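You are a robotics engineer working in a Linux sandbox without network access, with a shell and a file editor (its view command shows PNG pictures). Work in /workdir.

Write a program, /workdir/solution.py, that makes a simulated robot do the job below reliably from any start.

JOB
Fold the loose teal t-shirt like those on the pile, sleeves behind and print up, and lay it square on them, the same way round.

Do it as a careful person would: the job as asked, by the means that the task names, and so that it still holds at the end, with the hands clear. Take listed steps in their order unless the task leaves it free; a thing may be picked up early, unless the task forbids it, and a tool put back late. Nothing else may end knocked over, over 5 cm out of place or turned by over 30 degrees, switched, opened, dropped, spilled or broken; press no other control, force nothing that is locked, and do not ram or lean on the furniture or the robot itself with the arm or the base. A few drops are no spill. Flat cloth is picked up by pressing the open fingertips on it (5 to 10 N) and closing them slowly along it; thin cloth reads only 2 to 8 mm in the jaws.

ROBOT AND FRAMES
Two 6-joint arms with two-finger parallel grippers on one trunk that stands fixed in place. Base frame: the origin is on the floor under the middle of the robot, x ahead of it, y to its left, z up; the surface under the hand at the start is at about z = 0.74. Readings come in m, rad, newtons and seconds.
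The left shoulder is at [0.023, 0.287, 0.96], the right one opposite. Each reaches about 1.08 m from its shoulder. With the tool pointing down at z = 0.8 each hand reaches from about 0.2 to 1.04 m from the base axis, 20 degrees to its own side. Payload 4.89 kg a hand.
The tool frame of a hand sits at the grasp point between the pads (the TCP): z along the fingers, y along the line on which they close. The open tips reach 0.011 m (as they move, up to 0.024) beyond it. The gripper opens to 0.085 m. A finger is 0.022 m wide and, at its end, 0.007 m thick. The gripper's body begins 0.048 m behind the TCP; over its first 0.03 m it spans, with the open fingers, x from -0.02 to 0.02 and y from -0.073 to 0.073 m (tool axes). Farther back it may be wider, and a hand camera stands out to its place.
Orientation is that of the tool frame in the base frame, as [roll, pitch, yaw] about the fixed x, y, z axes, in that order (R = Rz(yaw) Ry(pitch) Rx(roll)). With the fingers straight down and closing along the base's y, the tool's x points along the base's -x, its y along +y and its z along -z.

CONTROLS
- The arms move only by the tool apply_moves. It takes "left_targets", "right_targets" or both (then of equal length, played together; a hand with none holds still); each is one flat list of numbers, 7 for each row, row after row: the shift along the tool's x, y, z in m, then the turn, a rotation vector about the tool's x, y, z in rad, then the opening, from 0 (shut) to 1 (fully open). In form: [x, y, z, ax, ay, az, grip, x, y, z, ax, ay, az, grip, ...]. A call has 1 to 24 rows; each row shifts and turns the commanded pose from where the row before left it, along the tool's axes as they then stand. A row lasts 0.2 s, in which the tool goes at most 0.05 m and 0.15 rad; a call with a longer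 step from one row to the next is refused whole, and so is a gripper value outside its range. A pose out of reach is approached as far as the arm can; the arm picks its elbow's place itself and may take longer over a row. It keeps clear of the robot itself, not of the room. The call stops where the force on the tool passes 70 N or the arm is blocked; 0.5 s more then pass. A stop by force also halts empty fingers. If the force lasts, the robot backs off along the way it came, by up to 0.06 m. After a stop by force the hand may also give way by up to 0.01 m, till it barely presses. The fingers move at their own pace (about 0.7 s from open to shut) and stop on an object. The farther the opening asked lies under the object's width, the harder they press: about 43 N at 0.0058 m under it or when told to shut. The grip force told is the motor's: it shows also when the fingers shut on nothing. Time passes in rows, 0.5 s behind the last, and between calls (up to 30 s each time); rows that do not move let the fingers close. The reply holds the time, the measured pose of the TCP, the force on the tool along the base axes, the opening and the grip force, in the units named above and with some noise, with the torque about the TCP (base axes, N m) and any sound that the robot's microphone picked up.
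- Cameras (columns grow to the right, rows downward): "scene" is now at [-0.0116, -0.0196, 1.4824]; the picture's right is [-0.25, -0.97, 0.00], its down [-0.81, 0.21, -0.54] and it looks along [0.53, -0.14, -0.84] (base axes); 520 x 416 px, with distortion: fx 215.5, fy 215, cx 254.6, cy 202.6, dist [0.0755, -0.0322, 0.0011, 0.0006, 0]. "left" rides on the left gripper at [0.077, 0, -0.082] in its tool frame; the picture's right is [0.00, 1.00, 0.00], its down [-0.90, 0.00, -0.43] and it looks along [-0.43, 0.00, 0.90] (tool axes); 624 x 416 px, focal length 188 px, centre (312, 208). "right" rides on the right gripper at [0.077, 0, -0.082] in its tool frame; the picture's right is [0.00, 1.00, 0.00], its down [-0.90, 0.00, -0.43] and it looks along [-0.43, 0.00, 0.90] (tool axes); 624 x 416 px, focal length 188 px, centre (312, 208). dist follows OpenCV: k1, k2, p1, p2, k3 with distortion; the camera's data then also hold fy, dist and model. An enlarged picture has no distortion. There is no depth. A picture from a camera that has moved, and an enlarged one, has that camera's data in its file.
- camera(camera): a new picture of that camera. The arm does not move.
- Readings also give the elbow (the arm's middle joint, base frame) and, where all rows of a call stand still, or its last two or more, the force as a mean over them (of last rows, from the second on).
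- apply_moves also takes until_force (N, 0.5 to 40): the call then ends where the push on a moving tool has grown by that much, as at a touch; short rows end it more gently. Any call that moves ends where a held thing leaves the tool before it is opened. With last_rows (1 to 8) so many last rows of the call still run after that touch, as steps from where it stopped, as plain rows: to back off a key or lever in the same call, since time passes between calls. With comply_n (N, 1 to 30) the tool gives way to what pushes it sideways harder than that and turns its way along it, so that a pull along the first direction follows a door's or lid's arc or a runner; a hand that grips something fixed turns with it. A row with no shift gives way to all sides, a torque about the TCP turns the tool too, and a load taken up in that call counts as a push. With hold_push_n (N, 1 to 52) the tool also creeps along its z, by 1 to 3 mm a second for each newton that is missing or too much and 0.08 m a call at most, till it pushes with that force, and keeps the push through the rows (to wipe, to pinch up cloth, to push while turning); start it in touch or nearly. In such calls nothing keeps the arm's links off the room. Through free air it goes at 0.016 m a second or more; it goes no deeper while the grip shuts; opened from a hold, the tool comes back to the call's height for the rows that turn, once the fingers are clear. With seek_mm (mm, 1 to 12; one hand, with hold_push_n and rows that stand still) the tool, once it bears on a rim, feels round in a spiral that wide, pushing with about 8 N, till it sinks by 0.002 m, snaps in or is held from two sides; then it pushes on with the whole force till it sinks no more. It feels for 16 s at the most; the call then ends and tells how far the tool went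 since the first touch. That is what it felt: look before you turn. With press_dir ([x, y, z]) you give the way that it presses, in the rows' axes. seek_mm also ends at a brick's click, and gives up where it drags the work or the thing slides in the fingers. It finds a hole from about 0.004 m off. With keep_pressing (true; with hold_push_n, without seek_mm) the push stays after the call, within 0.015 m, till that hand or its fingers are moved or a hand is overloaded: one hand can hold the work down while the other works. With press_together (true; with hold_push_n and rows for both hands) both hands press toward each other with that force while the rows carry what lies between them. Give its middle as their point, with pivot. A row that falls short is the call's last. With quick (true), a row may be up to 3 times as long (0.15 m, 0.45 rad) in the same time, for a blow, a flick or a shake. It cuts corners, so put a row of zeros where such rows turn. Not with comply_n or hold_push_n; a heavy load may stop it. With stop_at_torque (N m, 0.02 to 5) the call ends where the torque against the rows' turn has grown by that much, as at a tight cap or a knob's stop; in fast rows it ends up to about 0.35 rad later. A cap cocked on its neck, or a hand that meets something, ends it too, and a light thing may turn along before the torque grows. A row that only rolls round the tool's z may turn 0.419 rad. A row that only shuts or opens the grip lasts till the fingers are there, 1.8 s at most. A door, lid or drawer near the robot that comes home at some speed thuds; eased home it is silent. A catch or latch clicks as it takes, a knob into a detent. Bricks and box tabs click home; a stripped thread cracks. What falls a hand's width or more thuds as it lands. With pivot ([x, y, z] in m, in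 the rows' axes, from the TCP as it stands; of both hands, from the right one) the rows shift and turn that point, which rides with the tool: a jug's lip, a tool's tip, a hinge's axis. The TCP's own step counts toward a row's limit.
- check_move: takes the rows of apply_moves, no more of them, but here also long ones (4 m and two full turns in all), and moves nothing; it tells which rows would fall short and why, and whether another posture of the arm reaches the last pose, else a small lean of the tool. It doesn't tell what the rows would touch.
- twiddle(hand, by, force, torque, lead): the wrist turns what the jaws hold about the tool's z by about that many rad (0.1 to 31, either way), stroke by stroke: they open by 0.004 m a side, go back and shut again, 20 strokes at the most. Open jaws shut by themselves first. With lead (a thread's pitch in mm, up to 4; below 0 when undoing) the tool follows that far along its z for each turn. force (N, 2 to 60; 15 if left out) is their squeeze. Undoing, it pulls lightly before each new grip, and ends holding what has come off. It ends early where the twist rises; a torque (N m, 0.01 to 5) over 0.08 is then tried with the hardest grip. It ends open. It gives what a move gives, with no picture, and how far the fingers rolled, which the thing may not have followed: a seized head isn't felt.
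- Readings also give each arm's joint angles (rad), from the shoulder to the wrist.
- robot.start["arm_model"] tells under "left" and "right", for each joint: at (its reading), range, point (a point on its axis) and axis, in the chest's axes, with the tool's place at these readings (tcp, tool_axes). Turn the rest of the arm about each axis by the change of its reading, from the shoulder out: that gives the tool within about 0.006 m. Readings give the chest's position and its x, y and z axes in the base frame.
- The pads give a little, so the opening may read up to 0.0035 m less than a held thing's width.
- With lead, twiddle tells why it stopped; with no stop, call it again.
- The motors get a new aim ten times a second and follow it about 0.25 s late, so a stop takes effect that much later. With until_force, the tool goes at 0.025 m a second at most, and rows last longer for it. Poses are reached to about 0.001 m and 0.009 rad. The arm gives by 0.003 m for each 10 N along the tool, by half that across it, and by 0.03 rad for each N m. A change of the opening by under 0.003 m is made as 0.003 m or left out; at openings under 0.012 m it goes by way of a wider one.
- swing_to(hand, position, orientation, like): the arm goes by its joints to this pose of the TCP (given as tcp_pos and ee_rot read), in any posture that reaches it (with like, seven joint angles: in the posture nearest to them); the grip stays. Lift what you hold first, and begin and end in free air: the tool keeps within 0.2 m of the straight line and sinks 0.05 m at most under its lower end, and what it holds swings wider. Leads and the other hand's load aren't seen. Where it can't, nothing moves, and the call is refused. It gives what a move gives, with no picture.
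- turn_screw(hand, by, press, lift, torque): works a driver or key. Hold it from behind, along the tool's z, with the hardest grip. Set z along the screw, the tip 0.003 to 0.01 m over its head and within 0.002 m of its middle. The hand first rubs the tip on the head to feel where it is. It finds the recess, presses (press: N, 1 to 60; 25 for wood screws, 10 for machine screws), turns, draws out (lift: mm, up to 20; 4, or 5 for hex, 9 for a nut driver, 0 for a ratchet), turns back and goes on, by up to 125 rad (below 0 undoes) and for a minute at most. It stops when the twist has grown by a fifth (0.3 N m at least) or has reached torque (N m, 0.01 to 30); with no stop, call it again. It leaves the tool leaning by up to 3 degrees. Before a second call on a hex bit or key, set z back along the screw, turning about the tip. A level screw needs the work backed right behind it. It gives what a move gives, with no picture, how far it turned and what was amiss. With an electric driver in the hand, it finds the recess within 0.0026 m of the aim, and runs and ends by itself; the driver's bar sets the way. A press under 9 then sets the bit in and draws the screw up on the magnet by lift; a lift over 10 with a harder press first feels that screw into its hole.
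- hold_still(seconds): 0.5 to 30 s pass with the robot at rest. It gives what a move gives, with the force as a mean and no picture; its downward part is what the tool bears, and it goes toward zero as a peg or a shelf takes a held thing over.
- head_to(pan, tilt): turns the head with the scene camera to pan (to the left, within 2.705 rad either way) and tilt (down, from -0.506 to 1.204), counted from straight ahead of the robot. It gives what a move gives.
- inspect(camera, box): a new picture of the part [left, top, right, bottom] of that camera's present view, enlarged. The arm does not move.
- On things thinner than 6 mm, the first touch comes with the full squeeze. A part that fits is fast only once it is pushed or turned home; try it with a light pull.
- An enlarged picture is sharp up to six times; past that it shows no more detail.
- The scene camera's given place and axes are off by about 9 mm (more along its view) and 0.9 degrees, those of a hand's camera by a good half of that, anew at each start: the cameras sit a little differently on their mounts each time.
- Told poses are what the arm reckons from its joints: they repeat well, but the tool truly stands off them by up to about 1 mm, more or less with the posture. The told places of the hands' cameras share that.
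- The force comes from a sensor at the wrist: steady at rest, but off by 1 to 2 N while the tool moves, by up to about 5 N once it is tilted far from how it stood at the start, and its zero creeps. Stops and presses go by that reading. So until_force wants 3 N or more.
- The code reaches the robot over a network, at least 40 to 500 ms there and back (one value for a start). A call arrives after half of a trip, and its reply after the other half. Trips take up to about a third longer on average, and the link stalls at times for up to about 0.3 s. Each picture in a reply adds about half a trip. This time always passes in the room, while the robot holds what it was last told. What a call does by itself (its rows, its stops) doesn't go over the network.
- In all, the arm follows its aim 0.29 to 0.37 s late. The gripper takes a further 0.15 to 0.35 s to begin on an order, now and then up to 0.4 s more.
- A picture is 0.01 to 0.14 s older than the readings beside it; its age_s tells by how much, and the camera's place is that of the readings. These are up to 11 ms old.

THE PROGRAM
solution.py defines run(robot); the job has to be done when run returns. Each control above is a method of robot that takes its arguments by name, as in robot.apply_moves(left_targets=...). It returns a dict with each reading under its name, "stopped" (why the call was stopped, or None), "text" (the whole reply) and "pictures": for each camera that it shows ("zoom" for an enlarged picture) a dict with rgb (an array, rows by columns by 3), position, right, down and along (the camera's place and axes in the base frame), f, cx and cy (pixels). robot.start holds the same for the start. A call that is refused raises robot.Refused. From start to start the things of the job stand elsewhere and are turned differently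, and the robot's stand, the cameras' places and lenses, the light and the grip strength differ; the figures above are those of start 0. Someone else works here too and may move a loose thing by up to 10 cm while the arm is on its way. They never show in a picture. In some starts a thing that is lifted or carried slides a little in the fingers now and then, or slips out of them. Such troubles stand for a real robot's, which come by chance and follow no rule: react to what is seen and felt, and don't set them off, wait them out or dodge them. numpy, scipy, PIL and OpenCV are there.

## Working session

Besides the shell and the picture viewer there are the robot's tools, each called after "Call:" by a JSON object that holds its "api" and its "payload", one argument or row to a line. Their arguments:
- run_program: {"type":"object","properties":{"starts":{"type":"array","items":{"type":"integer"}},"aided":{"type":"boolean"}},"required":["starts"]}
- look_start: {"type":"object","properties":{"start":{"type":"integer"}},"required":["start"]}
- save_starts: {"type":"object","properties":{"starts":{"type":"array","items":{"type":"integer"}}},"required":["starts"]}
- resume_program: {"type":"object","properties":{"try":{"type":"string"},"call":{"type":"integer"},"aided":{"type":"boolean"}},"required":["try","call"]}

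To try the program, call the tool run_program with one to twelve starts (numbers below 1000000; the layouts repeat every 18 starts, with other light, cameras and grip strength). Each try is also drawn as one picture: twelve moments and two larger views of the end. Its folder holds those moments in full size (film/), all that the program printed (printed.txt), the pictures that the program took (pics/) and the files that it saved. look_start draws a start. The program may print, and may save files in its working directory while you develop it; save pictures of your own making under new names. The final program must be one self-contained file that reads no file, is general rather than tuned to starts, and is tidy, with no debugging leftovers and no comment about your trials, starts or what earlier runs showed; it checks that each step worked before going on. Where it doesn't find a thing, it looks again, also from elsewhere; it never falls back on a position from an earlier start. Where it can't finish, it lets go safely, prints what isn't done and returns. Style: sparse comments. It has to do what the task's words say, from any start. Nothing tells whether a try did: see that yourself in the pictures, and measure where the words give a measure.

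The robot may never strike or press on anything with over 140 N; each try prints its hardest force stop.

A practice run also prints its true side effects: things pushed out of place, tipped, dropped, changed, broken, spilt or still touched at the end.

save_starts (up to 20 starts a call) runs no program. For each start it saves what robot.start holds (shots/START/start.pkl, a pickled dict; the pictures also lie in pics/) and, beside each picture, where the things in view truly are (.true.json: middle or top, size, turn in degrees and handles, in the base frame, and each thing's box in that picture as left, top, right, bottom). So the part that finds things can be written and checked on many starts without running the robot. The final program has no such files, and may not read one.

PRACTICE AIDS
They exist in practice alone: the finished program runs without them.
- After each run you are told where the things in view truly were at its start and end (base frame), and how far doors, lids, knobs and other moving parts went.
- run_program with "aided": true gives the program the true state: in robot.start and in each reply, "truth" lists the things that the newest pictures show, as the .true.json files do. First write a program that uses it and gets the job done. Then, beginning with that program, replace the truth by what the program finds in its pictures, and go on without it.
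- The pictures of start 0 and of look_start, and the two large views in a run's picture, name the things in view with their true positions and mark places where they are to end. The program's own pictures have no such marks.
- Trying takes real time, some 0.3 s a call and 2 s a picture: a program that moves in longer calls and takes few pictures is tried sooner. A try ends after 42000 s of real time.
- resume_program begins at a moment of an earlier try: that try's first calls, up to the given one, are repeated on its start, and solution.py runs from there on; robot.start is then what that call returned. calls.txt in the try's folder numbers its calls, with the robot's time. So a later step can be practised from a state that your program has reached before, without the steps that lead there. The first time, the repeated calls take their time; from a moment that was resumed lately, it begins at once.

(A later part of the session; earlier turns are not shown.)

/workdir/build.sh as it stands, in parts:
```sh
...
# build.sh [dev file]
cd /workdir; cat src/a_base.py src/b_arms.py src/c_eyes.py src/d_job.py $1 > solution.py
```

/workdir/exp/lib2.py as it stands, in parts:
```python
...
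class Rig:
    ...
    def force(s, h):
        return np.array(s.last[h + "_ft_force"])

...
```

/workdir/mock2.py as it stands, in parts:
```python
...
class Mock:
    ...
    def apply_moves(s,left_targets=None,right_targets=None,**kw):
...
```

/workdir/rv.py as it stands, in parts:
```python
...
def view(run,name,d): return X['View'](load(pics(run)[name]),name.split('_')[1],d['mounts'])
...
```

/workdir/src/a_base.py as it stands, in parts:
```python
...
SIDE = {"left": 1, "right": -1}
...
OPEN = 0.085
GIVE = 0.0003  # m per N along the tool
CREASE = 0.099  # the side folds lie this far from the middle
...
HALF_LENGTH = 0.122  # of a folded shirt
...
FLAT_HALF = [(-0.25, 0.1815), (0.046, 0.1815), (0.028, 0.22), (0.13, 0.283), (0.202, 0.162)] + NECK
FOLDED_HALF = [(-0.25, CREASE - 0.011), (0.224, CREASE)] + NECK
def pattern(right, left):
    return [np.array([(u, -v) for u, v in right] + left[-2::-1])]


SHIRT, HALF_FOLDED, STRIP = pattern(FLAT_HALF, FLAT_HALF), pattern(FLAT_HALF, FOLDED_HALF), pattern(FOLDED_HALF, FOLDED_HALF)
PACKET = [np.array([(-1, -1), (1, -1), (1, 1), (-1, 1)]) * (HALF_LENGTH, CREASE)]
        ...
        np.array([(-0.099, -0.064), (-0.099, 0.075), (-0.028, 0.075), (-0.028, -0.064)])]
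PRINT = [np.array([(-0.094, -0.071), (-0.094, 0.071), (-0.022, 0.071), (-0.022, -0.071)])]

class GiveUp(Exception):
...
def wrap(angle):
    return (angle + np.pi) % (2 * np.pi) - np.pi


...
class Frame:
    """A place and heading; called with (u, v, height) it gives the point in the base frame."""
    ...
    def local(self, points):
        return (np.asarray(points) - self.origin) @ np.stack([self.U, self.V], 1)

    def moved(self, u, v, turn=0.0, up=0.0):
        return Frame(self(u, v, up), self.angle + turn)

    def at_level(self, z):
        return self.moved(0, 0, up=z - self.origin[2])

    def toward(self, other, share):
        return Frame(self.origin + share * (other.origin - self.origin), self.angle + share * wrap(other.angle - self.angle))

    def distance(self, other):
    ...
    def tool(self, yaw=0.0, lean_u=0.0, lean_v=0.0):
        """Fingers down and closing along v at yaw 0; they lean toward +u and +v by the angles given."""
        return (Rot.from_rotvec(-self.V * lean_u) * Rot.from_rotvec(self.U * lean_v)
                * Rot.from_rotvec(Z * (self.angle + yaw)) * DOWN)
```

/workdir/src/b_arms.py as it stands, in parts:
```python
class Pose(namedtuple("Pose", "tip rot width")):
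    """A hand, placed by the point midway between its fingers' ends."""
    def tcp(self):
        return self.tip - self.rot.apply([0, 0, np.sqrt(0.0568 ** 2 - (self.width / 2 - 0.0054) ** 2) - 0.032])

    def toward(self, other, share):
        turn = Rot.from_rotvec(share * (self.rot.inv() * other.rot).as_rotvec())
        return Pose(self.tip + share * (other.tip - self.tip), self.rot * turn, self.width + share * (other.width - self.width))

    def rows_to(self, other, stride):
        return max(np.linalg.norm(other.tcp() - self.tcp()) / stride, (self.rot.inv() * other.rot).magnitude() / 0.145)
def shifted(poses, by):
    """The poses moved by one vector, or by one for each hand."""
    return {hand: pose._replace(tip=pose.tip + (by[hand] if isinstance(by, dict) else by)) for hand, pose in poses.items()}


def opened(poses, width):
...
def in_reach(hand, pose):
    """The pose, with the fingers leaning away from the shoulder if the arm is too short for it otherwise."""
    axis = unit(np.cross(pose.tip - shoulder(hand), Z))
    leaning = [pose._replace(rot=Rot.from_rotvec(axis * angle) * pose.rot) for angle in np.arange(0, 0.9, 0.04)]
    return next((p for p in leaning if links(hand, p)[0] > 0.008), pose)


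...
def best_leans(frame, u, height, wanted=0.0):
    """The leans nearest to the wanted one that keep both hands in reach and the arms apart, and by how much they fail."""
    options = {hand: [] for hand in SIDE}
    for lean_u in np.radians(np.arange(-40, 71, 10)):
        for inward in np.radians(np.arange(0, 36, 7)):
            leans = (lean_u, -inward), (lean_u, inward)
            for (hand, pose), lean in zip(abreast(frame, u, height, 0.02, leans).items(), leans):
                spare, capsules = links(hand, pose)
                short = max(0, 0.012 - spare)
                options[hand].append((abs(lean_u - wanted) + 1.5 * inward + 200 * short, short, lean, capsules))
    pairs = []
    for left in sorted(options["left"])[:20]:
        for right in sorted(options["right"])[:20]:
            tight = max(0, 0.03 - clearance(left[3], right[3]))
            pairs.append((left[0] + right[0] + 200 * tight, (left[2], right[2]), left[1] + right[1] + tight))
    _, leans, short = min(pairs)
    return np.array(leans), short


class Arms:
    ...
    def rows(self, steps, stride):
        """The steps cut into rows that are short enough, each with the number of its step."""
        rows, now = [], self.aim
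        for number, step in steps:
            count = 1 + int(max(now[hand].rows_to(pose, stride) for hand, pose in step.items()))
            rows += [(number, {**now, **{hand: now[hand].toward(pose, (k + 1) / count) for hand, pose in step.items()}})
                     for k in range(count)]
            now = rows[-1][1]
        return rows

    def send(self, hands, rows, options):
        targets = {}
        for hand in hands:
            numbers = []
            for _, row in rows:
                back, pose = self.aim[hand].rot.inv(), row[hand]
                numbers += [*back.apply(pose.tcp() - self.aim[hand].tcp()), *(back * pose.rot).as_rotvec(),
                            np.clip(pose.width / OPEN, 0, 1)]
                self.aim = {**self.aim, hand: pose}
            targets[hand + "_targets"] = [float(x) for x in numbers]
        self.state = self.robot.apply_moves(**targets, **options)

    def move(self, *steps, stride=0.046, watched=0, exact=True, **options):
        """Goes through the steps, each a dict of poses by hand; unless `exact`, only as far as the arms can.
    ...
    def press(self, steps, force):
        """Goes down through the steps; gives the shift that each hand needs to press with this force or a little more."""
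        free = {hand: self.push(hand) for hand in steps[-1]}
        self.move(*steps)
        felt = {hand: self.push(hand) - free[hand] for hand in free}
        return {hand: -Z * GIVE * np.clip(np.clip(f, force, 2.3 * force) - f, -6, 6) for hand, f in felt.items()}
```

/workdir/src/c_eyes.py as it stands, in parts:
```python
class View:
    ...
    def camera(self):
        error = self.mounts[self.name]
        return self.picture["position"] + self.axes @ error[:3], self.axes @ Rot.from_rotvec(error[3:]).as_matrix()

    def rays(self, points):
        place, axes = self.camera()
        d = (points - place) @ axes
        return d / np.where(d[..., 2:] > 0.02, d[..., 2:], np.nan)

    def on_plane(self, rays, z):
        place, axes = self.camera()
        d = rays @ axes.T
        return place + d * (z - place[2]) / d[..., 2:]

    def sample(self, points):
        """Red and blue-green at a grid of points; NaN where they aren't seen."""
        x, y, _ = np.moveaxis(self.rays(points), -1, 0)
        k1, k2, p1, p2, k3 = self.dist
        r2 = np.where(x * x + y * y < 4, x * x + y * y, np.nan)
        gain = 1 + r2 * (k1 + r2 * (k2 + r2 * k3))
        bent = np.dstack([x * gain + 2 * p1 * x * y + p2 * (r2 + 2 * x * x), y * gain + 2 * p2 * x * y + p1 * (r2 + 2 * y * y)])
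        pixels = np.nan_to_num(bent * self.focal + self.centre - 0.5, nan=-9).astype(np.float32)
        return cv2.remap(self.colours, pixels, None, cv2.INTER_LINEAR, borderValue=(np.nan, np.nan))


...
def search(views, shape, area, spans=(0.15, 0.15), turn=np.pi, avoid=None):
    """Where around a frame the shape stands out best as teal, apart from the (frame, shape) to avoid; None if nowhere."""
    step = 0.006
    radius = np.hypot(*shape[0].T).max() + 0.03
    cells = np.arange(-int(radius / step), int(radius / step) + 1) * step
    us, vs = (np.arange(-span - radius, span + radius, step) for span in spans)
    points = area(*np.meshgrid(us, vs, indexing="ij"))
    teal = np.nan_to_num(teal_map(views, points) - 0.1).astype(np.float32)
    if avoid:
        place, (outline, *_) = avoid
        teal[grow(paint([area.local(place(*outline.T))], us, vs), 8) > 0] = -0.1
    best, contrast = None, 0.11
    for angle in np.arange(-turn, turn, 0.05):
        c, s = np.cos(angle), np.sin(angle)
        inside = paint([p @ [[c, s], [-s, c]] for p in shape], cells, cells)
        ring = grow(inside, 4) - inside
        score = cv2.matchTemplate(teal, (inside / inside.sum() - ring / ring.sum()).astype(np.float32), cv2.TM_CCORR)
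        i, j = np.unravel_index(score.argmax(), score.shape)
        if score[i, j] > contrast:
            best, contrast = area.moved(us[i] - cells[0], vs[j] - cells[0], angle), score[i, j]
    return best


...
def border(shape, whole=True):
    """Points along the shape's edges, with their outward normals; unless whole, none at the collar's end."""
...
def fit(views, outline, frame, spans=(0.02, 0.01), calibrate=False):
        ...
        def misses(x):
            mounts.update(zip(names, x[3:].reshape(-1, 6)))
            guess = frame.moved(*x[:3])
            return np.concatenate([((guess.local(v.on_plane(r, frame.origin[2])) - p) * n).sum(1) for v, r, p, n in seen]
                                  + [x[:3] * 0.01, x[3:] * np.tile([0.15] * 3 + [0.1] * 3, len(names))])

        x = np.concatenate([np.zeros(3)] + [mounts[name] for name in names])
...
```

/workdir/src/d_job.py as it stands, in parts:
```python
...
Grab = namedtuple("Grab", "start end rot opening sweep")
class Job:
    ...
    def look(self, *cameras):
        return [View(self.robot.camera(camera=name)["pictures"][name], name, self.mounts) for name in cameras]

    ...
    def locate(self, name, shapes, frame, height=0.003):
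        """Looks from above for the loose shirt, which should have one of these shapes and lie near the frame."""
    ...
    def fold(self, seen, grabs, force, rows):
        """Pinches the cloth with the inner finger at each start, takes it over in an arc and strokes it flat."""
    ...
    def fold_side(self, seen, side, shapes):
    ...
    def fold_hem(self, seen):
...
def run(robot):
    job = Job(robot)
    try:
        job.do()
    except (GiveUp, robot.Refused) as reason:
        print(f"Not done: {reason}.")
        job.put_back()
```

```bash
cd /workdir && cat src/d_job.py
```

```text
Sighting = namedtuple("Sighting", "frame outline height cloth")
Grab = namedtuple("Grab", "start end rot opening sweep")


class Job:
    def __init__(self, robot):
        self.robot, self.arms = robot, Arms(robot)
        self.mounts = {name: np.zeros(6) for name in ("scene", *SIDE)}
        self.table = Frame((0.6, 0, 0.74), 0)  # later the place where the shirt lay flat
        self.pile = None
        self.way = []  # of the hands since they took hold of the cloth

    def look(self, *cameras):
        return [View(self.robot.camera(camera=name)["pictures"][name], name, self.mounts) for name in cameras]

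    def look_down(self, place, spread=0.11, height=0.27, yaw=-np.pi / 2):
        frame = Frame(place, self.table.angle).at_level(self.table.origin[2])
        self.arms.move({hand: in_reach(hand, Pose(frame(0, side * spread, height), frame.tool(side * yaw), OPEN))
                        for hand, side in SIDE.items()}, exact=False)
        return self.look(*SIDE)

    def find(self, name, shape, level, avoid=None):
        """Roughly where on the table a thing is."""
        for y in (None, 0.0, -0.3, 0.3):
            if y is not None:
                self.robot.head_to(pan=2 * y, tilt=1.0)
                self.look_down((0.5, y, 0), spread=0.25, height=0.32)
            for cameras in (["scene"], SIDE):
                frame = search(self.look(*cameras), shape, Frame((0.6, 0, level), 0), (0.4, 0.85), avoid=avoid)
                if frame:
                    return frame
        raise GiveUp(f"{name} isn't to be seen")

    def locate(self, name, shapes, frame, height=0.003):
        """Looks from above for the loose shirt, which should have one of these shapes and lie near the frame."""
        for _ in range(4):
            views, fits = self.look_down(frame.origin), []
            for shape in shapes:
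                rough, outline = search(views, shape, frame.moved(0, 0, up=height), turn=0.9), border(shape, whole=False)
                if rough:
                    fits.append((*fit(views, outline, rough), outline))
            found, share, outline = max(fits, key=lambda f: f[1], default=(None, 0, None))
            if share < 0.5:
                found = self.find(name, shapes[-1], frame.origin[2] + height, (self.pile, PILE))
                frame = Frame(found(0, 0, -height), frame.angle)
                continue
            before, frame = frame, found.moved(0, 0, up=-height)
            if np.linalg.norm(frame.origin - before.origin) < 0.05:
                return Sighting(frame, outline, height, silhouette(views, found))
        raise GiveUp(f"{name} doesn't lie as it should")

    def unmoved(self, seen):
        frame = seen.frame.moved(0, 0, up=seen.height)
        found, share = fit(self.look(*SIDE), seen.outline, frame, spans=(0.014,))
        return share > 0.4 and found.distance(frame) < 0.015

    def survey(self):
        """Finds the pile and the flat shirt, feels for the table and calibrates the hands' cameras on the shirt."""
        for _ in range(3):
            level = self.table.origin[2]
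            self.table = self.find("the loose shirt", SHIRT, level)
            self.pile = self.find("the pile", PILE, level + 0.06, (self.table, SHIRT))
            if abs(self.table.angle) > 1:
                raise GiveUp("the shirt's collar doesn't point away from the robot")
            self.look_down(self.table(-0.13, 0), 0.15, 0.3, 0)
            felt = self.arms.touch("left", Pose(self.table(-0.13, 0.07, 0.025), self.table.tool(), 0.035), 0.046)
            level = felt - 0.0022 if felt else level
            views = (self.look_down(self.table(-0.13, 0), 0.15, 0.3, 0)
                     + self.look_down(self.table.origin, 0.2, 0.18, np.pi / 2))
            self.look_down(self.table.origin, 0.15, 0.22, 0)
            views += self.look_down(self.table.origin)
            rough = search(views[-2:], SHIRT, self.table.at_level(level + 0.003), turn=0.3)
            if rough:
                frame, share = fit(views, border(SHIRT), rough, (0.025, 0.012, 0.005), calibrate=True)
                if share > 0.7:
                    self.table = frame.at_level(level)
                    return
            self.mounts.update({hand: np.zeros(6) for hand in SIDE})
        raise GiveUp("the shirt doesn't lie flat")

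    def release(self, hands):
        poses = opened({hand: self.arms.aim[hand] for hand in hands}, 0.035)
        self.arms.move(*[poses] * 3, shifted(poses, 0.02 * Z), shifted(poses, 0.1 * Z), exact=False)
        self.way = []

    def put_back(self):
        """Lays what the hands hold back where it came from and lifts them clear."""
        if self.way:
            self.arms.move(*self.way[:0:-1], shifted(self.way[0], 0.005 * Z), exact=False)
        self.release(self.way[0] if self.way else SIDE)

    def pinch(self, seen, closing, force, least):
        """Presses the open fingers on the cloth and closes them along the poses; False, hands clear, if they get too little."""
        self.arms.move(*[shifted(closing[0], height * Z) for height in (0.12, 0.05)])
        if self.unmoved(seen):
            deeper = self.arms.press([shifted(closing[0], height * Z) for height in (0.02, 0.008, 0.003, 0)], force)
            self.arms.move(*[shifted(poses, deeper) for poses in closing[1:] + closing[-1:]])
            if all(self.arms.width(hand) > least for hand in closing[0]):
                self.way = [{hand: self.arms.aim[hand] for hand in closing[0]}]
                return True
        self.release(closing[0])
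        return False

    def carry(self, steps, watched):
        """If cloth slips out in the first `watched` steps, the rest is put back, and it gives False."""
        lost = self.arms.move(*steps, watched=watched)
        self.way += steps[:lost]
        held = lost is None and (watched < len(steps) or all(self.arms.width(hand) > 0.002 for hand in steps[0]))
        if not held:
            self.put_back()
        return held

    def fold(self, seen, grabs, force, rows):
        """Pinches the cloth with the inner finger at each start, takes it over in an arc and strokes it flat."""
        closing, arc, leaving = [{} for _ in range(9)], [{} for _ in range(rows)], [{} for _ in range(8)]
        for hand, (start, end, rot, opening, sweep) in grabs.items():
            way, radius = unit((end - start) * (1, 1, 0)), np.linalg.norm(end - start) / 2
            for step, width in zip(closing, np.linspace(opening, 0, 9)):
                step[hand] = Pose(start - way * width / 2, rot, width)
            last = Pose(end, in_reach(hand, Pose(end + sweep * way + 0.08 * Z, rot, 0)).rot, 0)
            for step, share in zip(arc, np.arange(1, rows + 1) / rows):
                tip = (start + way * radius * (1 - np.cos(np.pi * share))
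                       + Z * (0.85 * radius * np.sin(np.pi * share) + (end - start)[2] * share + 0.001 * (1 - share)))
                step[hand] = Pose(tip, rot, 0).toward(last._replace(tip=tip), min(1, 1.3 * share))
            for step, share, up in zip(leaving, (0, 0, 0, 0.25, 0.5, 0.75, 1, 1), [0] * 7 + [0.09]):
                step[hand] = Pose(end + share * sweep * way + up * Z, last.rot, 0.025)
        done = self.pinch(seen, closing, force, 0.0015) and self.carry(arc, 0.7 * rows)
        if done:
            self.way = []
            self.arms.move(*leaving)
        return done

    def fold_side(self, seen, side, shapes):
        far, near = list(SIDE)[::side]
        for attempt in range(5):
            frame, (us, vs) = seen.frame, (seen.cloth * (1, side)).T
            if vs.max() < CREASE + 0.025:
                return seen
            if attempt == 4:
                break
            # hand: where along the shirt, its edge there, the line to mirror in, the opening, the height to end at, the stroke
            stations = {near: (-0.21, 0.1815, CREASE - 0.0095, 0.037, 0.01, 0.04),
                        far: (0.118, 0.2756, CREASE + 0.0145, 0.033, 0.013 - 0.002 * side, 0.05)}
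            out = {hand: (u, min(edge, vs[abs(us - u) < 0.004].max(initial=0))) for hand, (u, edge, *_) in stations.items()}
            out = {hand: place for hand, place in out.items() if place[1] > CREASE + 0.035}
            grabs = {}
            for hand, (u, edge) in (out or {far if us[vs.argmax()] > -0.05 else near: (us[vs.argmax()], vs.max())}).items():
                line, opening, height, sweep = stations[hand][2:]
                v = max(edge - 0.03, line + 0.012)
                grabs[hand] = Grab(frame(u, side * v, 0.0003), frame(u, side * (2 * line - v), height), frame.tool(), opening, sweep)
            apart = {far: Pose(frame(0.12, side * 0.17, 0.19), frame.tool(), 0.035),
                     near: Pose(frame(-0.19, -side * 0.1, 0.19), frame.tool(), 0.035)}
            self.arms.move(apart)
            self.fold(seen, grabs, 3, 12)
            self.arms.move(apart)
            seen = self.locate("the shirt", shapes, frame)
        raise GiveUp("a side of the shirt still sticks out")

    def fold_hem(self, seen):
        for _ in range(3):
            frame = seen.frame
            grabs = {hand: Grab(frame(-0.222, side * SPREAD, 0.001), frame(0.204, side * SPREAD, 0.018),
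                                frame.tool(-side * np.pi / 2), 0.037, 0.045) for hand, side in SIDE.items()}
            if self.fold(seen, grabs, 5, 16):
                return self.locate("the folded shirt", [PACKET], frame.moved(HALF_LENGTH, 0), 0.012)
            seen = self.locate("the shirt", [STRIP], frame)
        raise GiveUp("the hem isn't folded up")

    def turn_round(self, seen):
        """Presses the open right hand on the packet and turns it till its fold points away from the robot."""
        goal = self.table.moved(-0.065, 0, np.pi)
        for _ in range(4):
            turn = wrap(goal.angle - seen.frame.angle + 1.5) - 1.5
            if abs(turn) < 0.45 and np.linalg.norm(seen.frame.origin - goal.origin) < 0.06:
                return seen
            frame = seen.frame
            steps = [{"right": in_reach("right", Pose(frame.toward(goal, share)(0, 0, 0.006),
                                                      self.table.tool((share - 0.5) * 1.04 * turn), OPEN))}
                     for share in np.linspace(0, 1, 25)]
            self.arms.move({"left": Pose(self.table(0, 0.32, 0.2), self.table.tool(-np.pi / 2), OPEN),
                            **shifted(steps[0], 0.1 * Z)})
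            if self.unmoved(seen):
                self.arms.move(*[shifted(steps[0], height * Z) for height in (0.035, 0.018, 0.008, 0.003, 0)])
                self.arms.move(*steps[:1] * 3, hold_push_n=10)
                sunk = (self.arms.aim["right"].tip - steps[0]["right"].tip) * Z
                self.arms.move(*[shifted(step, sunk) for step in steps[1:]], hold_push_n=10)
                frame = goal.moved(0, 0, -0.06 * turn)
            self.arms.move(shifted({"right": self.arms.aim["right"]}, 0.08 * Z),
                           {"right": Pose(frame(0, 0, 0.2) - 0.1 * self.table.V, self.table.tool(), OPEN)})
            seen = self.locate("the folded shirt", [PACKET], frame, 0.012)
        raise GiveUp("the folded shirt doesn't turn round")

    def look_at_pile(self):
        pose = Pose(self.pile(0, 0.06, 0.25), self.pile.tool(np.pi / 2), OPEN)
        self.arms.move({"right": in_reach("right", pose)}, exact=False)
        return self.look("right")

    def survey_pile(self, seen):
        """Measures the top shirt of the pile from above and feels for its height."""
        felt, loose = None, (seen.frame, PACKET)
        for _ in range(5):
            views = self.look_at_pile()
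            rough = search(views, PILE, self.pile, avoid=loose)
            frame, share = fit(views, border(PILE), rough) if rough else (None, 0)
            if share < 0.4:
                self.pile = self.find("the pile", PILE, self.pile.origin[2], loose)
                continue
            before, self.pile = self.pile, frame
            if felt and before.distance(frame) < 0.03:
                if abs(frame.angle) > 1.2:
                    raise GiveUp("the collars on the pile don't point away from the robot")
                return
            if not felt:
                felt = self.arms.touch("right", Pose(frame(0.03, 0, 0.04), frame.tool(np.pi / 2), 0), 0.08)
                self.pile = frame.at_level(felt + 0.001) if felt else frame
        raise GiveUp("the pile isn't to be seen")

    def pile_unmoved(self):
        """Looks past the hanging packet; if the pile lies elsewhere now, it notes where."""
        views, outline = self.look(*SIDE), border(PILE)
        found, share = fit(views, outline, self.pile)
        if share > 0.5 and found.distance(self.pile) < 0.03:
            return True
        rough = search(views, PILE, self.pile, turn=0.6)
        found, better = fit(views, outline, rough) if rough else (None, 0)
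        if better < max(0.5, share) or found.distance(self.pile) < 0.03:
            return True
        self.pile = found
        return False

    def pick_up(self, seen):
        """Gathers the packet's fold into both hands and lifts it till it hangs; gives the hands' frame and leans, or None."""
        edge = seen.frame.moved(-HALF_LENGTH, 0, np.pi)
        closing = []
        for width in np.linspace(BITE + 0.012, 0, 9):
            tilt = np.arcsin(0.005 / max(width + 0.007, 0.018))  # the outer finger runs on the table, the inner on the cloth
            closing.append(abreast(edge, width / 2 * np.cos(tilt) - BITE, (0.007 + width / 2) * np.sin(tilt) - 0.0005,
                                   width, [(-tilt, 0)] * 2))
        above = edge.moved(-BITE - 0.85 * HANG, 0).at_level(self.pile.origin[2] + HANG + 0.03)
        leans, _ = best_leans(above, 0, 0)
        lift = [abreast(edge, -BITE - 0.85 * HANG * (1 - np.cos(share * np.pi / 2)),
                        0.004 + HANG * np.sin(share * np.pi / 2) + 0.015 * share, 0,
                        (1 - share) * np.array([-tilt, 0]) + share * leans) for share in np.arange(1, 11) / 10]
        lift += [abreast(edge, -BITE - 0.85 * HANG, HANG + 0.05, 0, leans), abreast(above, 0, 0, 0, leans)]
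        self.arms.move(shifted(closing[0], 0.22 * Z - 0.05 * edge.U))
        return (above, leans) if self.pinch(seen, closing, 7, 0.0065) and self.carry(lift, len(lift)) else None

    def bring_over(self, here, leans):
        """Takes the hanging packet to the pile's far edge; gives how far out it hangs and the leans, or None."""
        for _ in range(4):
            farthest, short = LANDING, 0
            for _ in range(4):
                farthest -= 1.4 * short
                there, short = best_leans(self.pile, farthest, HANG + 0.02, 0.3)
                if short < 0.004:
                    break
            over = self.pile.moved(farthest, 0, up=HANG + 0.03)
            midway, _ = best_leans(here.toward(over, 0.5), 0, 0)
            steps = [abreast(here.toward(over, share), 0, 0, 0, blend([leans, midway, there], share))
                     for share in 0.5 - 0.5 * np.cos(np.linspace(0, np.pi, 17)[1:])]
            if not self.carry(steps, len(steps)):
                return None
            if self.pile_unmoved():
                return farthest, there
            here, leans = over, there
        raise GiveUp("the pile doesn't stay in its place")

    def lay_down(self, farthest, first):
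        """Lowers the packet onto the pile toward the robot, lets go and strokes its fold flat."""
        pile, end = self.pile, BITE - HALF_LENGTH - 0.003
        midway, last, away = (best_leans(pile, u, height, 0.26)[0]
                              for u, height in ((0.035, HANG / 2 + 0.04), (end, 0.018), (end - 0.035, 0.025)))
        steps, shares = [], np.arange(15) / 14
        if farthest < HALF_LENGTH + 0.01:  # a swing takes the hanging end farther out than the hands can go
            back = min(0.096, 1.6 * (HALF_LENGTH + 0.03 - farthest))
            steps = [abreast(pile, farthest - share * back, HANG + 0.03, 0, first) for share in (0.5, 1, 0.5, 0)]
            shares = np.r_[0.18, 0.4, shares[7:]]
        steps += [abreast(pile, min(farthest, np.interp(share, (0, 1), (LANDING, end))),
                          np.interp(share, (0, 1), (HANG + 0.01, 0.018)) + 0.025 * np.sin(np.pi * share), 0,
                          blend([first, midway, last], share)) for share in shares]
        self.arms.move(*steps, stride=0.0495, exact=False)
        if max(pose.tip[2] for pose in self.arms.aim.values()) > pile.origin[2] + 0.06:
            raise GiveUp("the hands can't get down to the pile")
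        self.way = []
        self.arms.move(*[opened(shifted(self.arms.aim, 0.003 * Z - 0.005 * pile.U), 0.03)] * 3, exact=False)
        stroke = []
        for share in np.arange(1, 6) / 5:
            leans = blend([last, away], min(1, 1.5 * share))
            step = abreast(pile, end - 0.005 - 0.05 * share, 0.024 - 0.015 * np.sin(leans[:, 0].min()), 0.03, leans)
            if share < 0.5 or clearance(*(links(*item)[1] for item in step.items())) > 0.022:
                stroke.append(step)
        self.arms.move(*stroke, exact=False)
        clear = shifted(self.arms.aim, 0.06 * Z + 0.01 * pile.U)
        self.arms.move(clear, {"left": clear["left"]._replace(tip=pile(end + 0.03, 0.25, 0.1))},
                       {"left": in_reach("left", Pose(pile(end + 0.03, 0.4, 0.16), pile.tool(-np.pi / 2), OPEN))}, exact=False)

    def put_on_pile(self, seen):
        for _ in range(4):
            self.survey_pile(seen)
            lifted = self.pick_up(seen)
            brought = lifted and self.bring_over(*lifted)
            if brought:
                return self.lay_down(*brought)
            seen = self.turn_round(self.locate("the folded shirt", [PACKET], seen.frame, 0.012))
        raise GiveUp("the folded shirt doesn't stay in the hands")

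    def check(self):
        """Looks whether the print lies square on top of the pile, and whether cloth sticks out."""
        views, top = self.look_at_pile(), self.pile.moved(0, 0, up=0.02)
        found, share = fit(views, border(PRINT), top, (0.025, 0.01))
        if share < 0.5 or np.abs(top.local(found(*PRINT[0].T)) - PRINT[0]).max() > 0.025:
            raise GiveUp("the print doesn't lie square on the pile")
        if (np.abs(silhouette(views, top)) > (HALF_LENGTH + 0.025, CREASE + 0.033)).any():
            raise GiveUp("the shirt sticks out from the pile")

    def do(self):
        self.survey()
        seen = self.locate("the shirt", [SHIRT], self.table)
        seen = self.fold_side(seen, 1, [SHIRT, HALF_FOLDED])
        seen = self.fold_side(seen, -1, [HALF_FOLDED, STRIP])
        self.put_on_pile(self.turn_round(self.fold_hem(seen)))
        self.check()


def blend(keys, share):
    """Leans along a path, from those at evenly spaced points of it."""
    place = share * (len(keys) - 1)
    return sum(key * max(0, 1 - abs(place - k)) for k, key in enumerate(keys))


def run(robot):
    job = Job(robot)
    try:
        job.do()
    except (GiveUp, robot.Refused) as reason:
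        print(f"Not done: {reason}.")
        job.put_back()
```

```bash
cd /workdir && cp -r src src_v10 && python3 - <<'EOF'
import re
def sub(path, a, b):
    s=open(path).read()
    assert s.count(a)==1, (path, a, s.count(a))
    open(path,'w').write(s.replace(a,b))
sub('src/a_base.py', "PRINT = [np.array([(-0.094, -0.071), (-0.094, 0.071), (-0.022, 0.071), (-0.022, -0.071)])]",
    "PRINT = [np.array([(-0.089, -0.071), (-0.089, 0.071), (-0.017, 0.071), (-0.017, -0.071)])]")
sub('src/a_base.py', "SHIRT, HALF_FOLDED, STRIP = pattern(FLAT_HALF, FLAT_HALF), pattern(FLAT_HALF, FOLDED_HALF), pattern(FOLDED_HALF, FOLDED_HALF)",
    "SHIRT = pattern(FLAT_HALF, FLAT_HALF)\nHALF_FOLDED = pattern(FLAT_HALF, FOLDED_HALF)\nSTRIP = pattern(FOLDED_HALF, FOLDED_HALF)")
sub('src/d_job.py', "self.pile.moved(0, 0, up=0.02)\n", "self.pile.moved(0, 0, up=0.025)\n")
sub('src/d_job.py', "BITE - HALF_LENGTH - 0.003", "BITE - HALF_LENGTH - 0.005")
sub('src/d_job.py', """    def look_down(self, place, spread=0.11, height=0.27, yaw=-np.pi / 2):
        frame = Frame(place, self.table.angle).at_level(self.table.origin[2])
        self.arms.move({hand: in_reach(hand, Pose(frame(0, side * spread, height), frame.tool(side * yaw), OPEN))
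                        for hand, side in SIDE.items()}, exact=False)
        return self.look(*SIDE)
""", """    def hover(self, place, spread=0.11, height=0.27, yaw=-np.pi / 2):
        frame = Frame(place, self.table.angle).at_level(self.table.origin[2])
        self.arms.move({hand: in_reach(hand, Pose(frame(0, side * spread, height), frame.tool(side * yaw), OPEN))
                        for hand, side in SIDE.items()}, exact=False)

    def look_down(self, *where):
        self.hover(*where)
        return self.look(*SIDE)
""")
sub('src/d_job.py', "self.look_down((0.5, y, 0), spread=0.25, height=0.32)", "self.hover((0.5, y, 0), spread=0.25, height=0.32)")
sub('src/d_job.py', """            self.look_down(self.table(-0.13, 0), 0.15, 0.3, 0)
            felt""", """            self.hover(self.table(-0.13, 0), 0.15, 0.3, 0)
            felt""")
sub('src/d_job.py', "            self.look_down(self.table.origin, 0.15, 0.22, 0)\n", "            self.hover(self.table.origin, 0.15, 0.22, 0)\n")
sub('src/b_arms.py', """        targets = {}
        for hand in hands:
            numbers = []
            for _, row in rows:
                back, pose = self.aim[hand].rot.inv(), row[hand]
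                numbers += [*back.apply(pose.tcp() - self.aim[hand].tcp()), *(back * pose.rot).as_rotvec(),
                            np.clip(pose.width / OPEN, 0, 1)]
                self.aim = {**self.aim, hand: pose}
            targets[hand + "_targets"] = [float(x) for x in numbers]
        self.state = self.robot.apply_moves(**targets, **options)
""", """        targets = {}
        for hand in hands:
            numbers, poses = [], [self.aim[hand]] + [row[hand] for _, row in rows]
            for before, pose in zip(poses, poses[1:]):
                back = before.rot.inv()
                numbers += [*back.apply(pose.tcp() - before.tcp()), *(back * pose.rot).as_rotvec(),
                            np.clip(pose.width / OPEN, 0, 1)]
            targets[hand + "_targets"] = [float(x) for x in numbers]
        self.state = self.robot.apply_moves(**targets, **options)
        self.aim = {**self.aim, **{hand: rows[-1][1][hand] for hand in hands}}
""")
EOF
./build.sh && awk 'length>120 {print FILENAME": "FNR": "length}' solution.py; cat src/z_dev.py; cat mock2.py | head -80
```

```text
solution.py: 80: 125
solution.py: 100: 128
solution.py: 108: 123
solution.py: 166: 122
solution.py: 259: 122
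solution.py: 300: 128
solution.py: 335: 122
solution.py: 407: 125
solution.py: 412: 121
solution.py: 464: 121
solution.py: 518: 128
solution.py: 566: 127
solution.py: 569: 124
solution.py: 572: 124
solution.py: 575: 133
solution.py: 657: 126
solution.py: 661: 125
solution.py: 720: 127


# ---------------------------------------------------------------- development only
import sys
import time
LOG = []
TRUTH = {}
LAYOUT = {0.651: 0, 0.57: 1, 0.591: 2, 0.518: 3, 0.599: 4, 0.606: 5, 0.549: 6, 0.627: 7, 0.584: 8, 0.577: 9, 0.521: 10, 0.548: 11, 0.583: 12, 0.601: 13, 0.508: 14, 0.642: 15, 0.624: 16, 0.554: 17}
VARIANTS = {}
TUNE = {}


def log(*a):
    LOG.append(" ".join(str(x) for x in a))
    open("log.txt", "w").write("\n".join(LOG) + "\n")


def caller():
    f, out = sys._getframe(2), []
    while f:
        if f.f_code.co_name in Job.__dict__ or f.f_code.co_name in ("touch", "press"):
            out.append(f.f_code.co_name)
        f = f.f_back
    return "<".join(x for x in out if x != "do")


def fr(F):
    return None if F is None else [*F.origin.round(4).tolist(), round(float(F.angle), 4)]


def true_state(F, tag):
    t = [x for x in TRUTH.get("now") or [] if "own_corners" in x]
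    if t:
        f = lambda p: [*F.local(p).round(3).tolist(), round(p[2] - F.origin[2].item(), 3)]
        t = t[0]
        log("TRUTH", tag, "centre", f(t["centre"]), "top", round(t["top_z"] - F.origin[2].item(), 3), "neck", f(t["neck"]), "corners", [f(p) for p in t["corners"]], "own", [f(p) for p in t["own_corners"]])


class Spy:
    def __init__(self, robot):
        self.r, self.start, self.Refused, self.n = robot, robot.start, robot.Refused, 0

    def __getattr__(self, name):
        def call(**kw):
            out = getattr(self.r, name)(**kw)
            self.n += 1
            if out.get("truth"):
                TRUTH["now"] = out["truth"]
            if name == "apply_moves":
                log(f"  {self.n} t={out['time_s']} {caller()}", *[f"| {h[0]} z={out[h + '_tcp_pos'][2]} F={out[h + '_ft_force']} w={out[h + '_gripper_width']}" for h in SIDE if h + "_targets" in kw], out["stopped"] or "")
            elif name in ("camera", "inspect"):
                log(f"  {self.n} pic {kw['camera']} {caller()}")
            return out
        return call


def zoom(job, p, r=0.2):
    if "scene" not in job.robot.start["pictures"]:
        job.robot.start["pictures"]["scene"] = job.robot.camera(camera="scene")["pictures"]["scene"]
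    c = job.robot.start["pictures"]["scene"]
    d = np.array(p) - c["position"]
    z = d @ c["along"]
    x, y, k = c["cx"] + c["f"] * (d @ c["right"]) / z, c["cy"] + c["f"] * (d @ c["down"]) / z, c["f"] * r / z
    job.robot.inspect(camera="scene", box=[int(v) for v in (max(0, x - 1.25 * k), max(0, y - k), min(519, x + 1.25 * k), min(415, y + k))])


def after(owner, name, then):
    f = owner[name] if isinstance(owner, dict) else getattr(owner, name)

    def g(*a, **k):
        out = f(*a, **k)
        then(out, *a, **k)
        return out
    owner.__setitem__(name, g) if isinstance(owner, dict) else setattr(owner, name, g)


def located(seen, job, name, *a, **k):
    c = seen.cloth
    log("LOCATE", name, fr(seen.frame), "in table", job.table.local(seen.frame.origin).round(3).tolist(), round(float(np.degrees(wrap(seen.frame.angle - job.table.angle))), 1), "extent", c.min(0).round(3).tolist(), c.max(0).round(3).tolist())
    true_state(seen.frame, name)
    if k.get("height", a[2] if len(a) > 2 else 0) > 0.01:
        zoom(job, seen.frame.origin)


def ended(out, job, *a, **k):
    zoom(job, job.pile.origin, 0.17)
    true_state(job.pile, "end")
    piles = [t for t in TRUTH.get("now") or [] if "size" in t]
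    if piles:
        t = max(piles, key=lambda t: t["centre"][2])
        log("PILE true in mine", job.pile.local(t["centre"]).round(4).tolist(), round(t["yaw"] + 90 - float(np.degrees(job.pile.angle)), 1))


after(globals(), "fit", lambda out, views, outline, frame, *a, **k: log("   fit", caller(), "share", round(float(out[1]), 2), "moved", round(float(out[0].distance(frame)), 4)))
after(globals(), "best_leans", lambda out, F, u, h, *a: log("   leans", round(float(u), 3), round(float(h), 3), np.degrees(out[0]).round().tolist(), round(float(out[1]), 3)))
after(Job, "locate", located)
after(Job, "survey", lambda out, job: log("SURVEY", fr(job.table), "MOUNTS", {h: job.mounts[h].round(5).tolist() for h in SIDE}))
after(Job, "survey_pile", lambda out, job, *a: log("PILE", fr(job.pile)))
after(Job, "pick_up", lambda out, job, *a: out and (zoom(job, out[0](0, 0, -0.12)), true_state(out[0], "hang")))
after(Job, "pile_unmoved", lambda out, job: (log("UNMOVED", out), true_state(job.pile, "over")))
plain_check = Job.check


def check(job):
    try:
        plain_check(job)
    finally:
        ended(None, job)


def moved(out, arms, *steps, **k):
    if len(steps) >= 14 and "lay_down" in caller():
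        job = sys._getframe(2).f_locals["self"]
        zoom(job, job.pile.origin, 0.17)
        true_state(job.pile, "laid")


Job.check = check
after(Arms, "move", moved)
plain_run = run


def run(robot):
    if robot.start.get("truth"):
        TUNE.update(VARIANTS.get(LAYOUT.get(robot.start["truth"][0]["centre"][0]), {}))
    log("TUNE", TUNE)
    plain_run(Spy(robot))
"""kinematic stand-in with drawn pictures"""
import sys, pickle, json, time, numpy as np, cv2
from scipy.spatial.transform import Rotation as Rot
import kin, tools, solution as X
class Refused(Exception): pass
def truth(s):
    t=json.load(open(f'shots/{s%18}/pics/000_scene.true.json'))['things']
    oc=np.array(t[0]['own_corners'])[:,:2]; T=np.array([(0,-.1825),(0,.1825),(.386,.2745),(.386,-.2745)])
    A,B=T-T.mean(0),oc-oc.mean(0); a=np.arctan2((A[:,0]*B[:,1]-A[:,1]*B[:,0]).sum(),(A*B).sum())
    return X.Frame([*(oc.mean(0)+.057*np.array([np.cos(a),np.sin(a)])),.74],a),X.Frame([*t[1]['centre'][:2],.8],np.radians(t[1]['yaw']+90))
class Mock:
    Refused=Refused
    def __init__(s,n,check=True,jit=None):
        s.start=pickle.load(open(f'/workdir/shots/{n%18}/start.pkl','rb')); s.id=n
        s.st=dict(s.start); s.q={h:np.array(s.start[h+'_joint angles']) for h in('left','right')}; s.check=check; s.n=0
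        s.pose={h:(np.array(s.st[h+'_tcp_pos']),Rot.from_euler('xyz',s.st[h+'_ee_rot'])) for h in s.q}; s.w={h:.085 for h in s.q}
        s.F,s.P=truth(n); s.shape=X.SHIRT; s.h=.003; s.lag=.2; s.mingap=(1,); s.events={}
        if n>=18:
            r=np.random.default_rng(n); s.lag=r.uniform(-.1,.5)
            s.F=s.F.moved(*r.normal(0,[.01,.01,.03])); s.P=s.P.moved(*r.normal(0,[.01,.01,.03]))
    def where(s):
        f=sys._getframe(); out=[]
        while f:
            if f.f_code.co_filename.endswith('solution.py') and f.f_code.co_name not in('send','move','do','run'): out.append(f'{f.f_code.co_name}:{f.f_lineno}')
            f=f.f_back
        return '<'.join(out)
    def tick(s):
        s.n+=1
        if s.n in s.events: s.events[s.n](s)
    def apply_moves(s,left_targets=None,right_targets=None,**kw):
        s.st=dict(s.st); s.tick(); stop=None
        if left_targets and right_targets: assert len(left_targets)==len(right_targets)
        T={h:np.array(t).reshape(-1,7) for h,t in(('left',left_targets),('right',right_targets)) if t}
        n=len(next(iter(T.values()))); assert n<=24
        said=set(); before=dict(s.pose)
        for k in range(n):
            for h,t in T.items():
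                r=t[k]; p,R=s.pose[h]
                assert np.linalg.norm(r[:3])<=.05 and np.linalg.norm(r[3:6])<=.15 and 0<=r[6]<=1,(r,s.where())
                s.pose[h]=(p+R.apply(r[:3]),R*Rot.from_rotvec(r[3:6])); s.w[h]=r[6]*.085
                if 'until_force' in kw:
                    z=.8006 if np.abs(s.P.local(p)).max()<.11 else .7394
                    if s.pose[h][0][2]<z+.0245: s.pose[h][0][2]=z+.0245; stop='the force on the tool changed by as much as was asked'
            if s.check and (k%2==1 or k==n-1):
                for h in T:
                    s.q[h],e=kin.ik(h,*s.pose[h],s.q[h])
                    if e>.002 and h not in said: said.add(h); print(s.id,'!! unreachable',s.where(),k,h,s.pose[h][0].round(3),round(e,3),s.q[h].round(2))
                gp=kin.gap(s.q['left'],s.q['right'],s.w['left'],s.w['right']); s.mingap=min(s.mingap,gp)
                if gp[0]<.018 and 'gap' not in said: said.add('gap'); print(s.id,'!! close',s.where(),k,gp)
            if stop: break
        if 'hold_push_n' in kw and n>5:
            (p0,R0),(p1,R1)=before['right'],s.pose['right']; turn=-np.array(right_targets).reshape(-1,7)[:,5].sum()
            s.F=X.Frame(s.F.origin+(p1-p0)*(1,1,0),s.F.angle+turn*(1-s.lag/np.pi))
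        for h in T:
            p,R=s.pose[h]
            s.st[h+'_tcp_pos']=p.round(4).tolist(); s.st[h+'_ee_rot']=R.as_euler('xyz').round(3).tolist(); s.st[h+'_gripper_width']=max(.008,s.w[h]); s.st[h+'_joint angles']=s.q[h].round(3).tolist()
        s.st['time_s']=round(s.st['time_s']+.2*n+.7,1); s.st['pictures']={}; s.st['stopped']=stop
        return s.st
    def camera(s,camera):
        s.tick(); pic=dict(s.start['pictures'][camera])
        if camera!='scene':
            p,R=s.pose[camera]
            pic.update(position=p+R.apply([.077,0,-.082]),right=R.apply([0,1,0]),down=R.apply([-.9024,0,-.431]),along=R.apply([-.431,0,.9024]))
        im=np.empty(pic['rgb'].shape,np.uint8); im[:]=(180,172,150)
        for shape,F,h in((s.shape,s.F,s.h),(X.PILE,s.P,0)):
            polys=[]
            for poly in shape:
                d=np.concatenate([np.linspace(a,b,20,endpoint=False) for a,b in zip(poly,np.roll(poly,-1,0))])
                px=tools.project(pic,F(d[:,0],d[:,1],h)); px=px[np.isfinite(px).all(1)]
                if len(px)>2: polys.append(np.round(np.clip(px-.5,-5000,5000)*16).astype(np.int32))
            if polys: cv2.fillPoly(im,polys,(62,100,112),cv2.LINE_8,4)
        pic['rgb']=im
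        return dict(s.st,pictures={camera:pic})
    def inspect(s,camera,box): return dict(s.st,pictures={'zoom':s.camera(camera)['pictures'][camera]})
    def head_to(s,pan,tilt): s.tick(); return s.st
    def hold_still(s,seconds): s.tick(); return s.st
fold=X.Job.fold
def fake_fold(job,*a):
    ok=fold(job,*a); m=job.robot.__dict__.get("r",job.robot)
    if ok:
```

```bash
cd /workdir && python3 - <<'EOF'
def sub(path, a, b):
    s=open(path).read()
    assert s.count(a)==1, (path, a, s.count(a))
    open(path,'w').write(s.replace(a,b))
A,B,C,D='src/a_base.py','src/b_arms.py','src/c_eyes.py','src/d_job.py'
sub(A,"""        return Frame(self.origin + share * (other.origin - self.origin), self.angle + share * wrap(other.angle - self.angle))
""","""        origin = self.origin + share * (other.origin - self.origin)
        return Frame(origin, self.angle + share * wrap(other.angle - self.angle))
""")
sub(B,"""        return Pose(self.tip + share * (other.tip - self.tip), self.rot * turn, self.width + share * (other.width - self.width))
""","""        return Pose(self.tip + share * (other.tip - self.tip), self.rot * turn,
                    self.width + share * (other.width - self.width))
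""")
sub(B,"""    return {hand: pose._replace(tip=pose.tip + (by[hand] if isinstance(by, dict) else by)) for hand, pose in poses.items()}
""","""    return {hand: pose._replace(tip=pose.tip + (by[hand] if isinstance(by, dict) else by))
            for hand, pose in poses.items()}
""")
sub(B,'''"""The leans nearest to the wanted one that keep both hands in reach and the arms apart, and by how much they fail."""''',
'''"""The leans nearest to the wanted one that keep the hands in reach and the arms apart, and how far they fail."""''')
sub(B,"""        return {hand: -Z * GIVE * np.clip(np.clip(f, force, 2.3 * force) - f, -6, 6) for hand, f in felt.items()}""",
"""        return {hand: -Z * GIVE * np.clip(np.clip(f, force, 2.3 * force) - f, -6, 6) for hand, f in felt.items()}""")
sub(B,"""            rows += [(number, {**now, **{hand: now[hand].toward(pose, (k + 1) / count) for hand, pose in step.items()}})
                     for k in range(count)]
""","""            for share in np.arange(1, count + 1) / count:
                rows.append((number, {**now, **{hand: now[hand].toward(pose, share) for hand, pose in step.items()}}))
""")
sub(C,"""        return self.picture["position"] + self.axes @ error[:3], self.axes @ Rot.from_rotvec(error[3:]).as_matrix()
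""","""        return self.picture["position"] + self.axes @ error[:3], self.axes @ Rot.from_rotvec(error[3:]).as_matrix()
""")
sub(C,"""        bent = np.dstack([x * gain + 2 * p1 * x * y + p2 * (r2 + 2 * x * x), y * gain + 2 * p2 * x * y + p1 * (r2 + 2 * y * y)])
""","""        bent = np.dstack([x * gain + 2 * p1 * x * y + p2 * (r2 + 2 * x * x),
                          y * gain + 2 * p2 * x * y + p1 * (r2 + 2 * y * y)])
""")
sub(C,'''"""Where around a frame the shape stands out best as teal, apart from the (frame, shape) to avoid; None if nowhere."""''',
'''"""Where around a frame the shape stands out best as teal, outside the (frame, shape) to avoid; or None."""''')
sub(C,"""            return np.concatenate([((guess.local(v.on_plane(r, frame.origin[2])) - p) * n).sum(1) for v, r, p, n in seen]
                                  + [x[:3] * 0.01, x[3:] * np.tile([0.15] * 3 + [0.1] * 3, len(names))])
""","""            off = [((guess.local(v.on_plane(r, frame.origin[2])) - p) * n).sum(1) for v, r, p, n in seen]
            return np.concatenate(off + [x[:3] * 0.01, x[3:] * np.tile([0.15] * 3 + [0.1] * 3, len(names))])
""")
sub(C,"""        return self.picture["position"] + self.axes @ error[:3], self.axes @ Rot.from_rotvec(error[3:]).as_matrix()
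""","""        return self.picture["position"] + self.axes @ error[:3], self.axes @ Rot.from_rotvec(error[3:]).as_matrix()
""")
sub(D,'''"""Presses the open fingers on the cloth and closes them along the poses; False, hands clear, if they get too little."""''',
'''"""Presses the open fingers on the cloth and closes them along the poses; lets go if they get too little."""''')
EOF
./build.sh && awk 'length>120 {print FNR": "length": "$0}' solution.py
```

```text
262: 122:         """Goes down through the steps; gives the shift that each hand needs to press with this force or a little more."""
411: 125:             seen.append((view, view.rays(frame(*(points[ok] + offsets[ok, None] * normals[ok]).T)), points[ok], normals[ok]))
468: 121:                 rough, outline = search(views, shape, frame.moved(0, 0, up=height), turn=0.9), border(shape, whole=False)
570: 127:             # hand: where along the shirt, its edge there, the line to mirror in, the opening, the height to end at, the stroke
573: 124:             out = {hand: (u, min(edge, vs[abs(us - u) < 0.004].max(initial=0))) for hand, (u, edge, *_) in stations.items()}
576: 124:             for hand, (u, edge) in (out or {far if us[vs.argmax()] > -0.05 else near: (us[vs.argmax()], vs.max())}).items():
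579: 133:                 grabs[hand] = Grab(frame(u, side * v, 0.0003), frame(u, side * (2 * line - v), height), frame.tool(), opening, sweep)
661: 126:         """Gathers the packet's fold into both hands and lifts it till it hangs; gives the hands' frame and leans, or None."""
665: 125:             tilt = np.arcsin(0.005 / max(width + 0.007, 0.018))  # the outer finger runs on the table, the inner on the cloth
724: 127:                        {"left": in_reach("left", Pose(pile(end + 0.03, 0.4, 0.16), pile.tool(-np.pi / 2), OPEN))}, exact=False)
```

```bash
cd /workdir && python3 - <<'EOF'
def sub(path, a, b):
    s=open(path).read()
    assert s.count(a)==1, (path, a, s.count(a))
    open(path,'w').write(s.replace(a,b))
A,B,C,D='src/a_base.py','src/b_arms.py','src/c_eyes.py','src/d_job.py'
sub(B,'''"""Goes down through the steps; gives the shift that each hand needs to press with this force or a little more."""''',
'''"""Goes down through the steps; gives the shift that each hand needs to press with at least this force."""''')
sub(C,"""            seen.append((view, view.rays(frame(*(points[ok] + offsets[ok, None] * normals[ok]).T)), points[ok], normals[ok]))
""","""            rays = view.rays(frame(*(points[ok] + offsets[ok, None] * normals[ok]).T))
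            seen.append((view, rays, points[ok], normals[ok]))
""")
sub(D,"""                rough, outline = search(views, shape, frame.moved(0, 0, up=height), turn=0.9), border(shape, whole=False)
                if rough:
""","""                rough = search(views, shape, frame.moved(0, 0, up=height), turn=0.9)
                if rough:
                    outline = border(shape, whole=False)
""")
s=open(D).read()
i,j=s.index("    def fold_side("),s.index("    def fold_hem(")
s=s[:i]+'''    def fold_side(self, seen, side, shapes):
        far, near = list(SIDE)[::side]
        for attempt in range(5):
            frame = seen.frame
            if (side * seen.cloth[:, 1]).max() < CREASE + 0.025:
                return seen
            if attempt == 4:
                break
            apart = {far: Pose(frame(0.12, side * 0.17, 0.19), frame.tool(), 0.035),
                     near: Pose(frame(-0.19, -side * 0.1, 0.19), frame.tool(), 0.035)}
            self.arms.move(apart)
            self.fold(seen, side_grabs(seen, side), 3, 12)
            self.arms.move(apart)
            seen = self.locate("the shirt", shapes, frame)
        raise GiveUp("a side of the shirt still sticks out")

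'''+s[j:]
s=s.replace('''Grab = namedtuple("Grab", "start end rot opening sweep")

''','''Grab = namedtuple("Grab", "start end rot opening sweep")
Station = namedtuple("Station", "u edge mirror opening end_height sweep")


def side_grabs(seen, side):
    """Where the hands take the sleeve and the hem's corner on one side, or else what sticks out there."""
    far, near = list(SIDE)[::side]
    stations = {near: Station(-0.21, 0.1815, CREASE - 0.0095, 0.037, 0.01, 0.04),
                far: Station(0.118, 0.2756, CREASE + 0.0145, 0.033, 0.013 - 0.002 * side, 0.05)}
    frame, (us, vs) = seen.frame, (seen.cloth * (1, side)).T
    out = {hand: (s.u, min(s.edge, vs[abs(us - s.u) < 0.004].max(initial=0))) for hand, s in stations.items()}
    out = {hand: (u, edge) for hand, (u, edge) in out.items() if edge > CREASE + 0.035}
    if not out:
        u = us[vs.argmax()]
        out = {far if u > -0.05 else near: (u, vs.max())}
    grabs = {}
    for hand, (u, edge) in out.items():
        s = stations[hand]
        v = max(edge - 0.03, s.mirror + 0.012)
        grabs[hand] = Grab(frame(u, side * v, 0.0003), frame(u, side * (2 * s.mirror - v), s.end_height),
                           frame.tool(), s.opening, s.sweep)
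    return grabs


def blend(keys, share):
    """Leans along a path, from those at evenly spaced points of it."""
    place = share * (len(keys) - 1)
    return sum(key * max(0, 1 - abs(place - k)) for k, key in enumerate(keys))

''')
i=s.rindex("def blend("); j=s.index("def run(")
s=s[:i]+s[j:]
open(D,'w').write(s)
sub(D,'''"""Gathers the packet's fold into both hands and lifts it till it hangs; gives the hands' frame and leans, or None."""''',
'''"""Gathers the packet's fold into both hands and lifts it till it hangs; gives their frame and leans, or None."""''')
sub(D,"""            tilt = np.arcsin(0.005 / max(width + 0.007, 0.018))  # the outer finger runs on the table, the inner on the cloth
""","""            tilt = np.arcsin(0.005 / max(width + 0.007, 0.018))  # one finger runs on the table, the other on the cloth
""")
sub(D,"""        self.arms.move(clear, {"left": clear["left"]._replace(tip=pile(end + 0.03, 0.25, 0.1))},
                       {"left": in_reach("left", Pose(pile(end + 0.03, 0.4, 0.16), pile.tool(-np.pi / 2), OPEN))}, exact=False)
""","""        aside = in_reach("left", Pose(pile(end + 0.03, 0.4, 0.16), pile.tool(-np.pi / 2), OPEN))
        self.arms.move(clear, {"left": clear["left"]._replace(tip=pile(end + 0.03, 0.25, 0.1))}, {"left": aside},
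                       exact=False)
""")
EOF
./build.sh && awk 'length>120 {print FNR": "length": "$0}' solution.py; sed -n 80,140p mock2.py; nproc
```

```text
680: 121:         """Gathers the packet's fold into both hands and lifts it till it hangs; gives their frame and leans, or None."""
    if ok:
        if m.shape is X.SHIRT: m.shape=X.HALF_FOLDED
        elif m.shape is X.HALF_FOLDED: m.shape=X.STRIP
        else: m.shape=X.PACKET; m.F=m.F.moved(.12,0); m.h=.012
    return ok
X.Job.fold=fake_fold
lay=X.Job.lay_down
def fake_lay(job,*a):
    lay(job,*a); m=job.robot.__dict__.get("r",job.robot); m.shape=X.PILE; m.F=m.P.moved(0,0); m.h=.012
X.Job.lay_down=fake_lay
if __name__=='__main__':
    np.set_printoptions(suppress=True)
    for n in map(int,sys.argv[1:]):
        m=Mock(n); t0=time.time(); X.run(m)
        print(n,'time',m.st['time_s'],'calls',m.n,'gap',m.mingap,round(time.time()-t0),flush=True)
2
```

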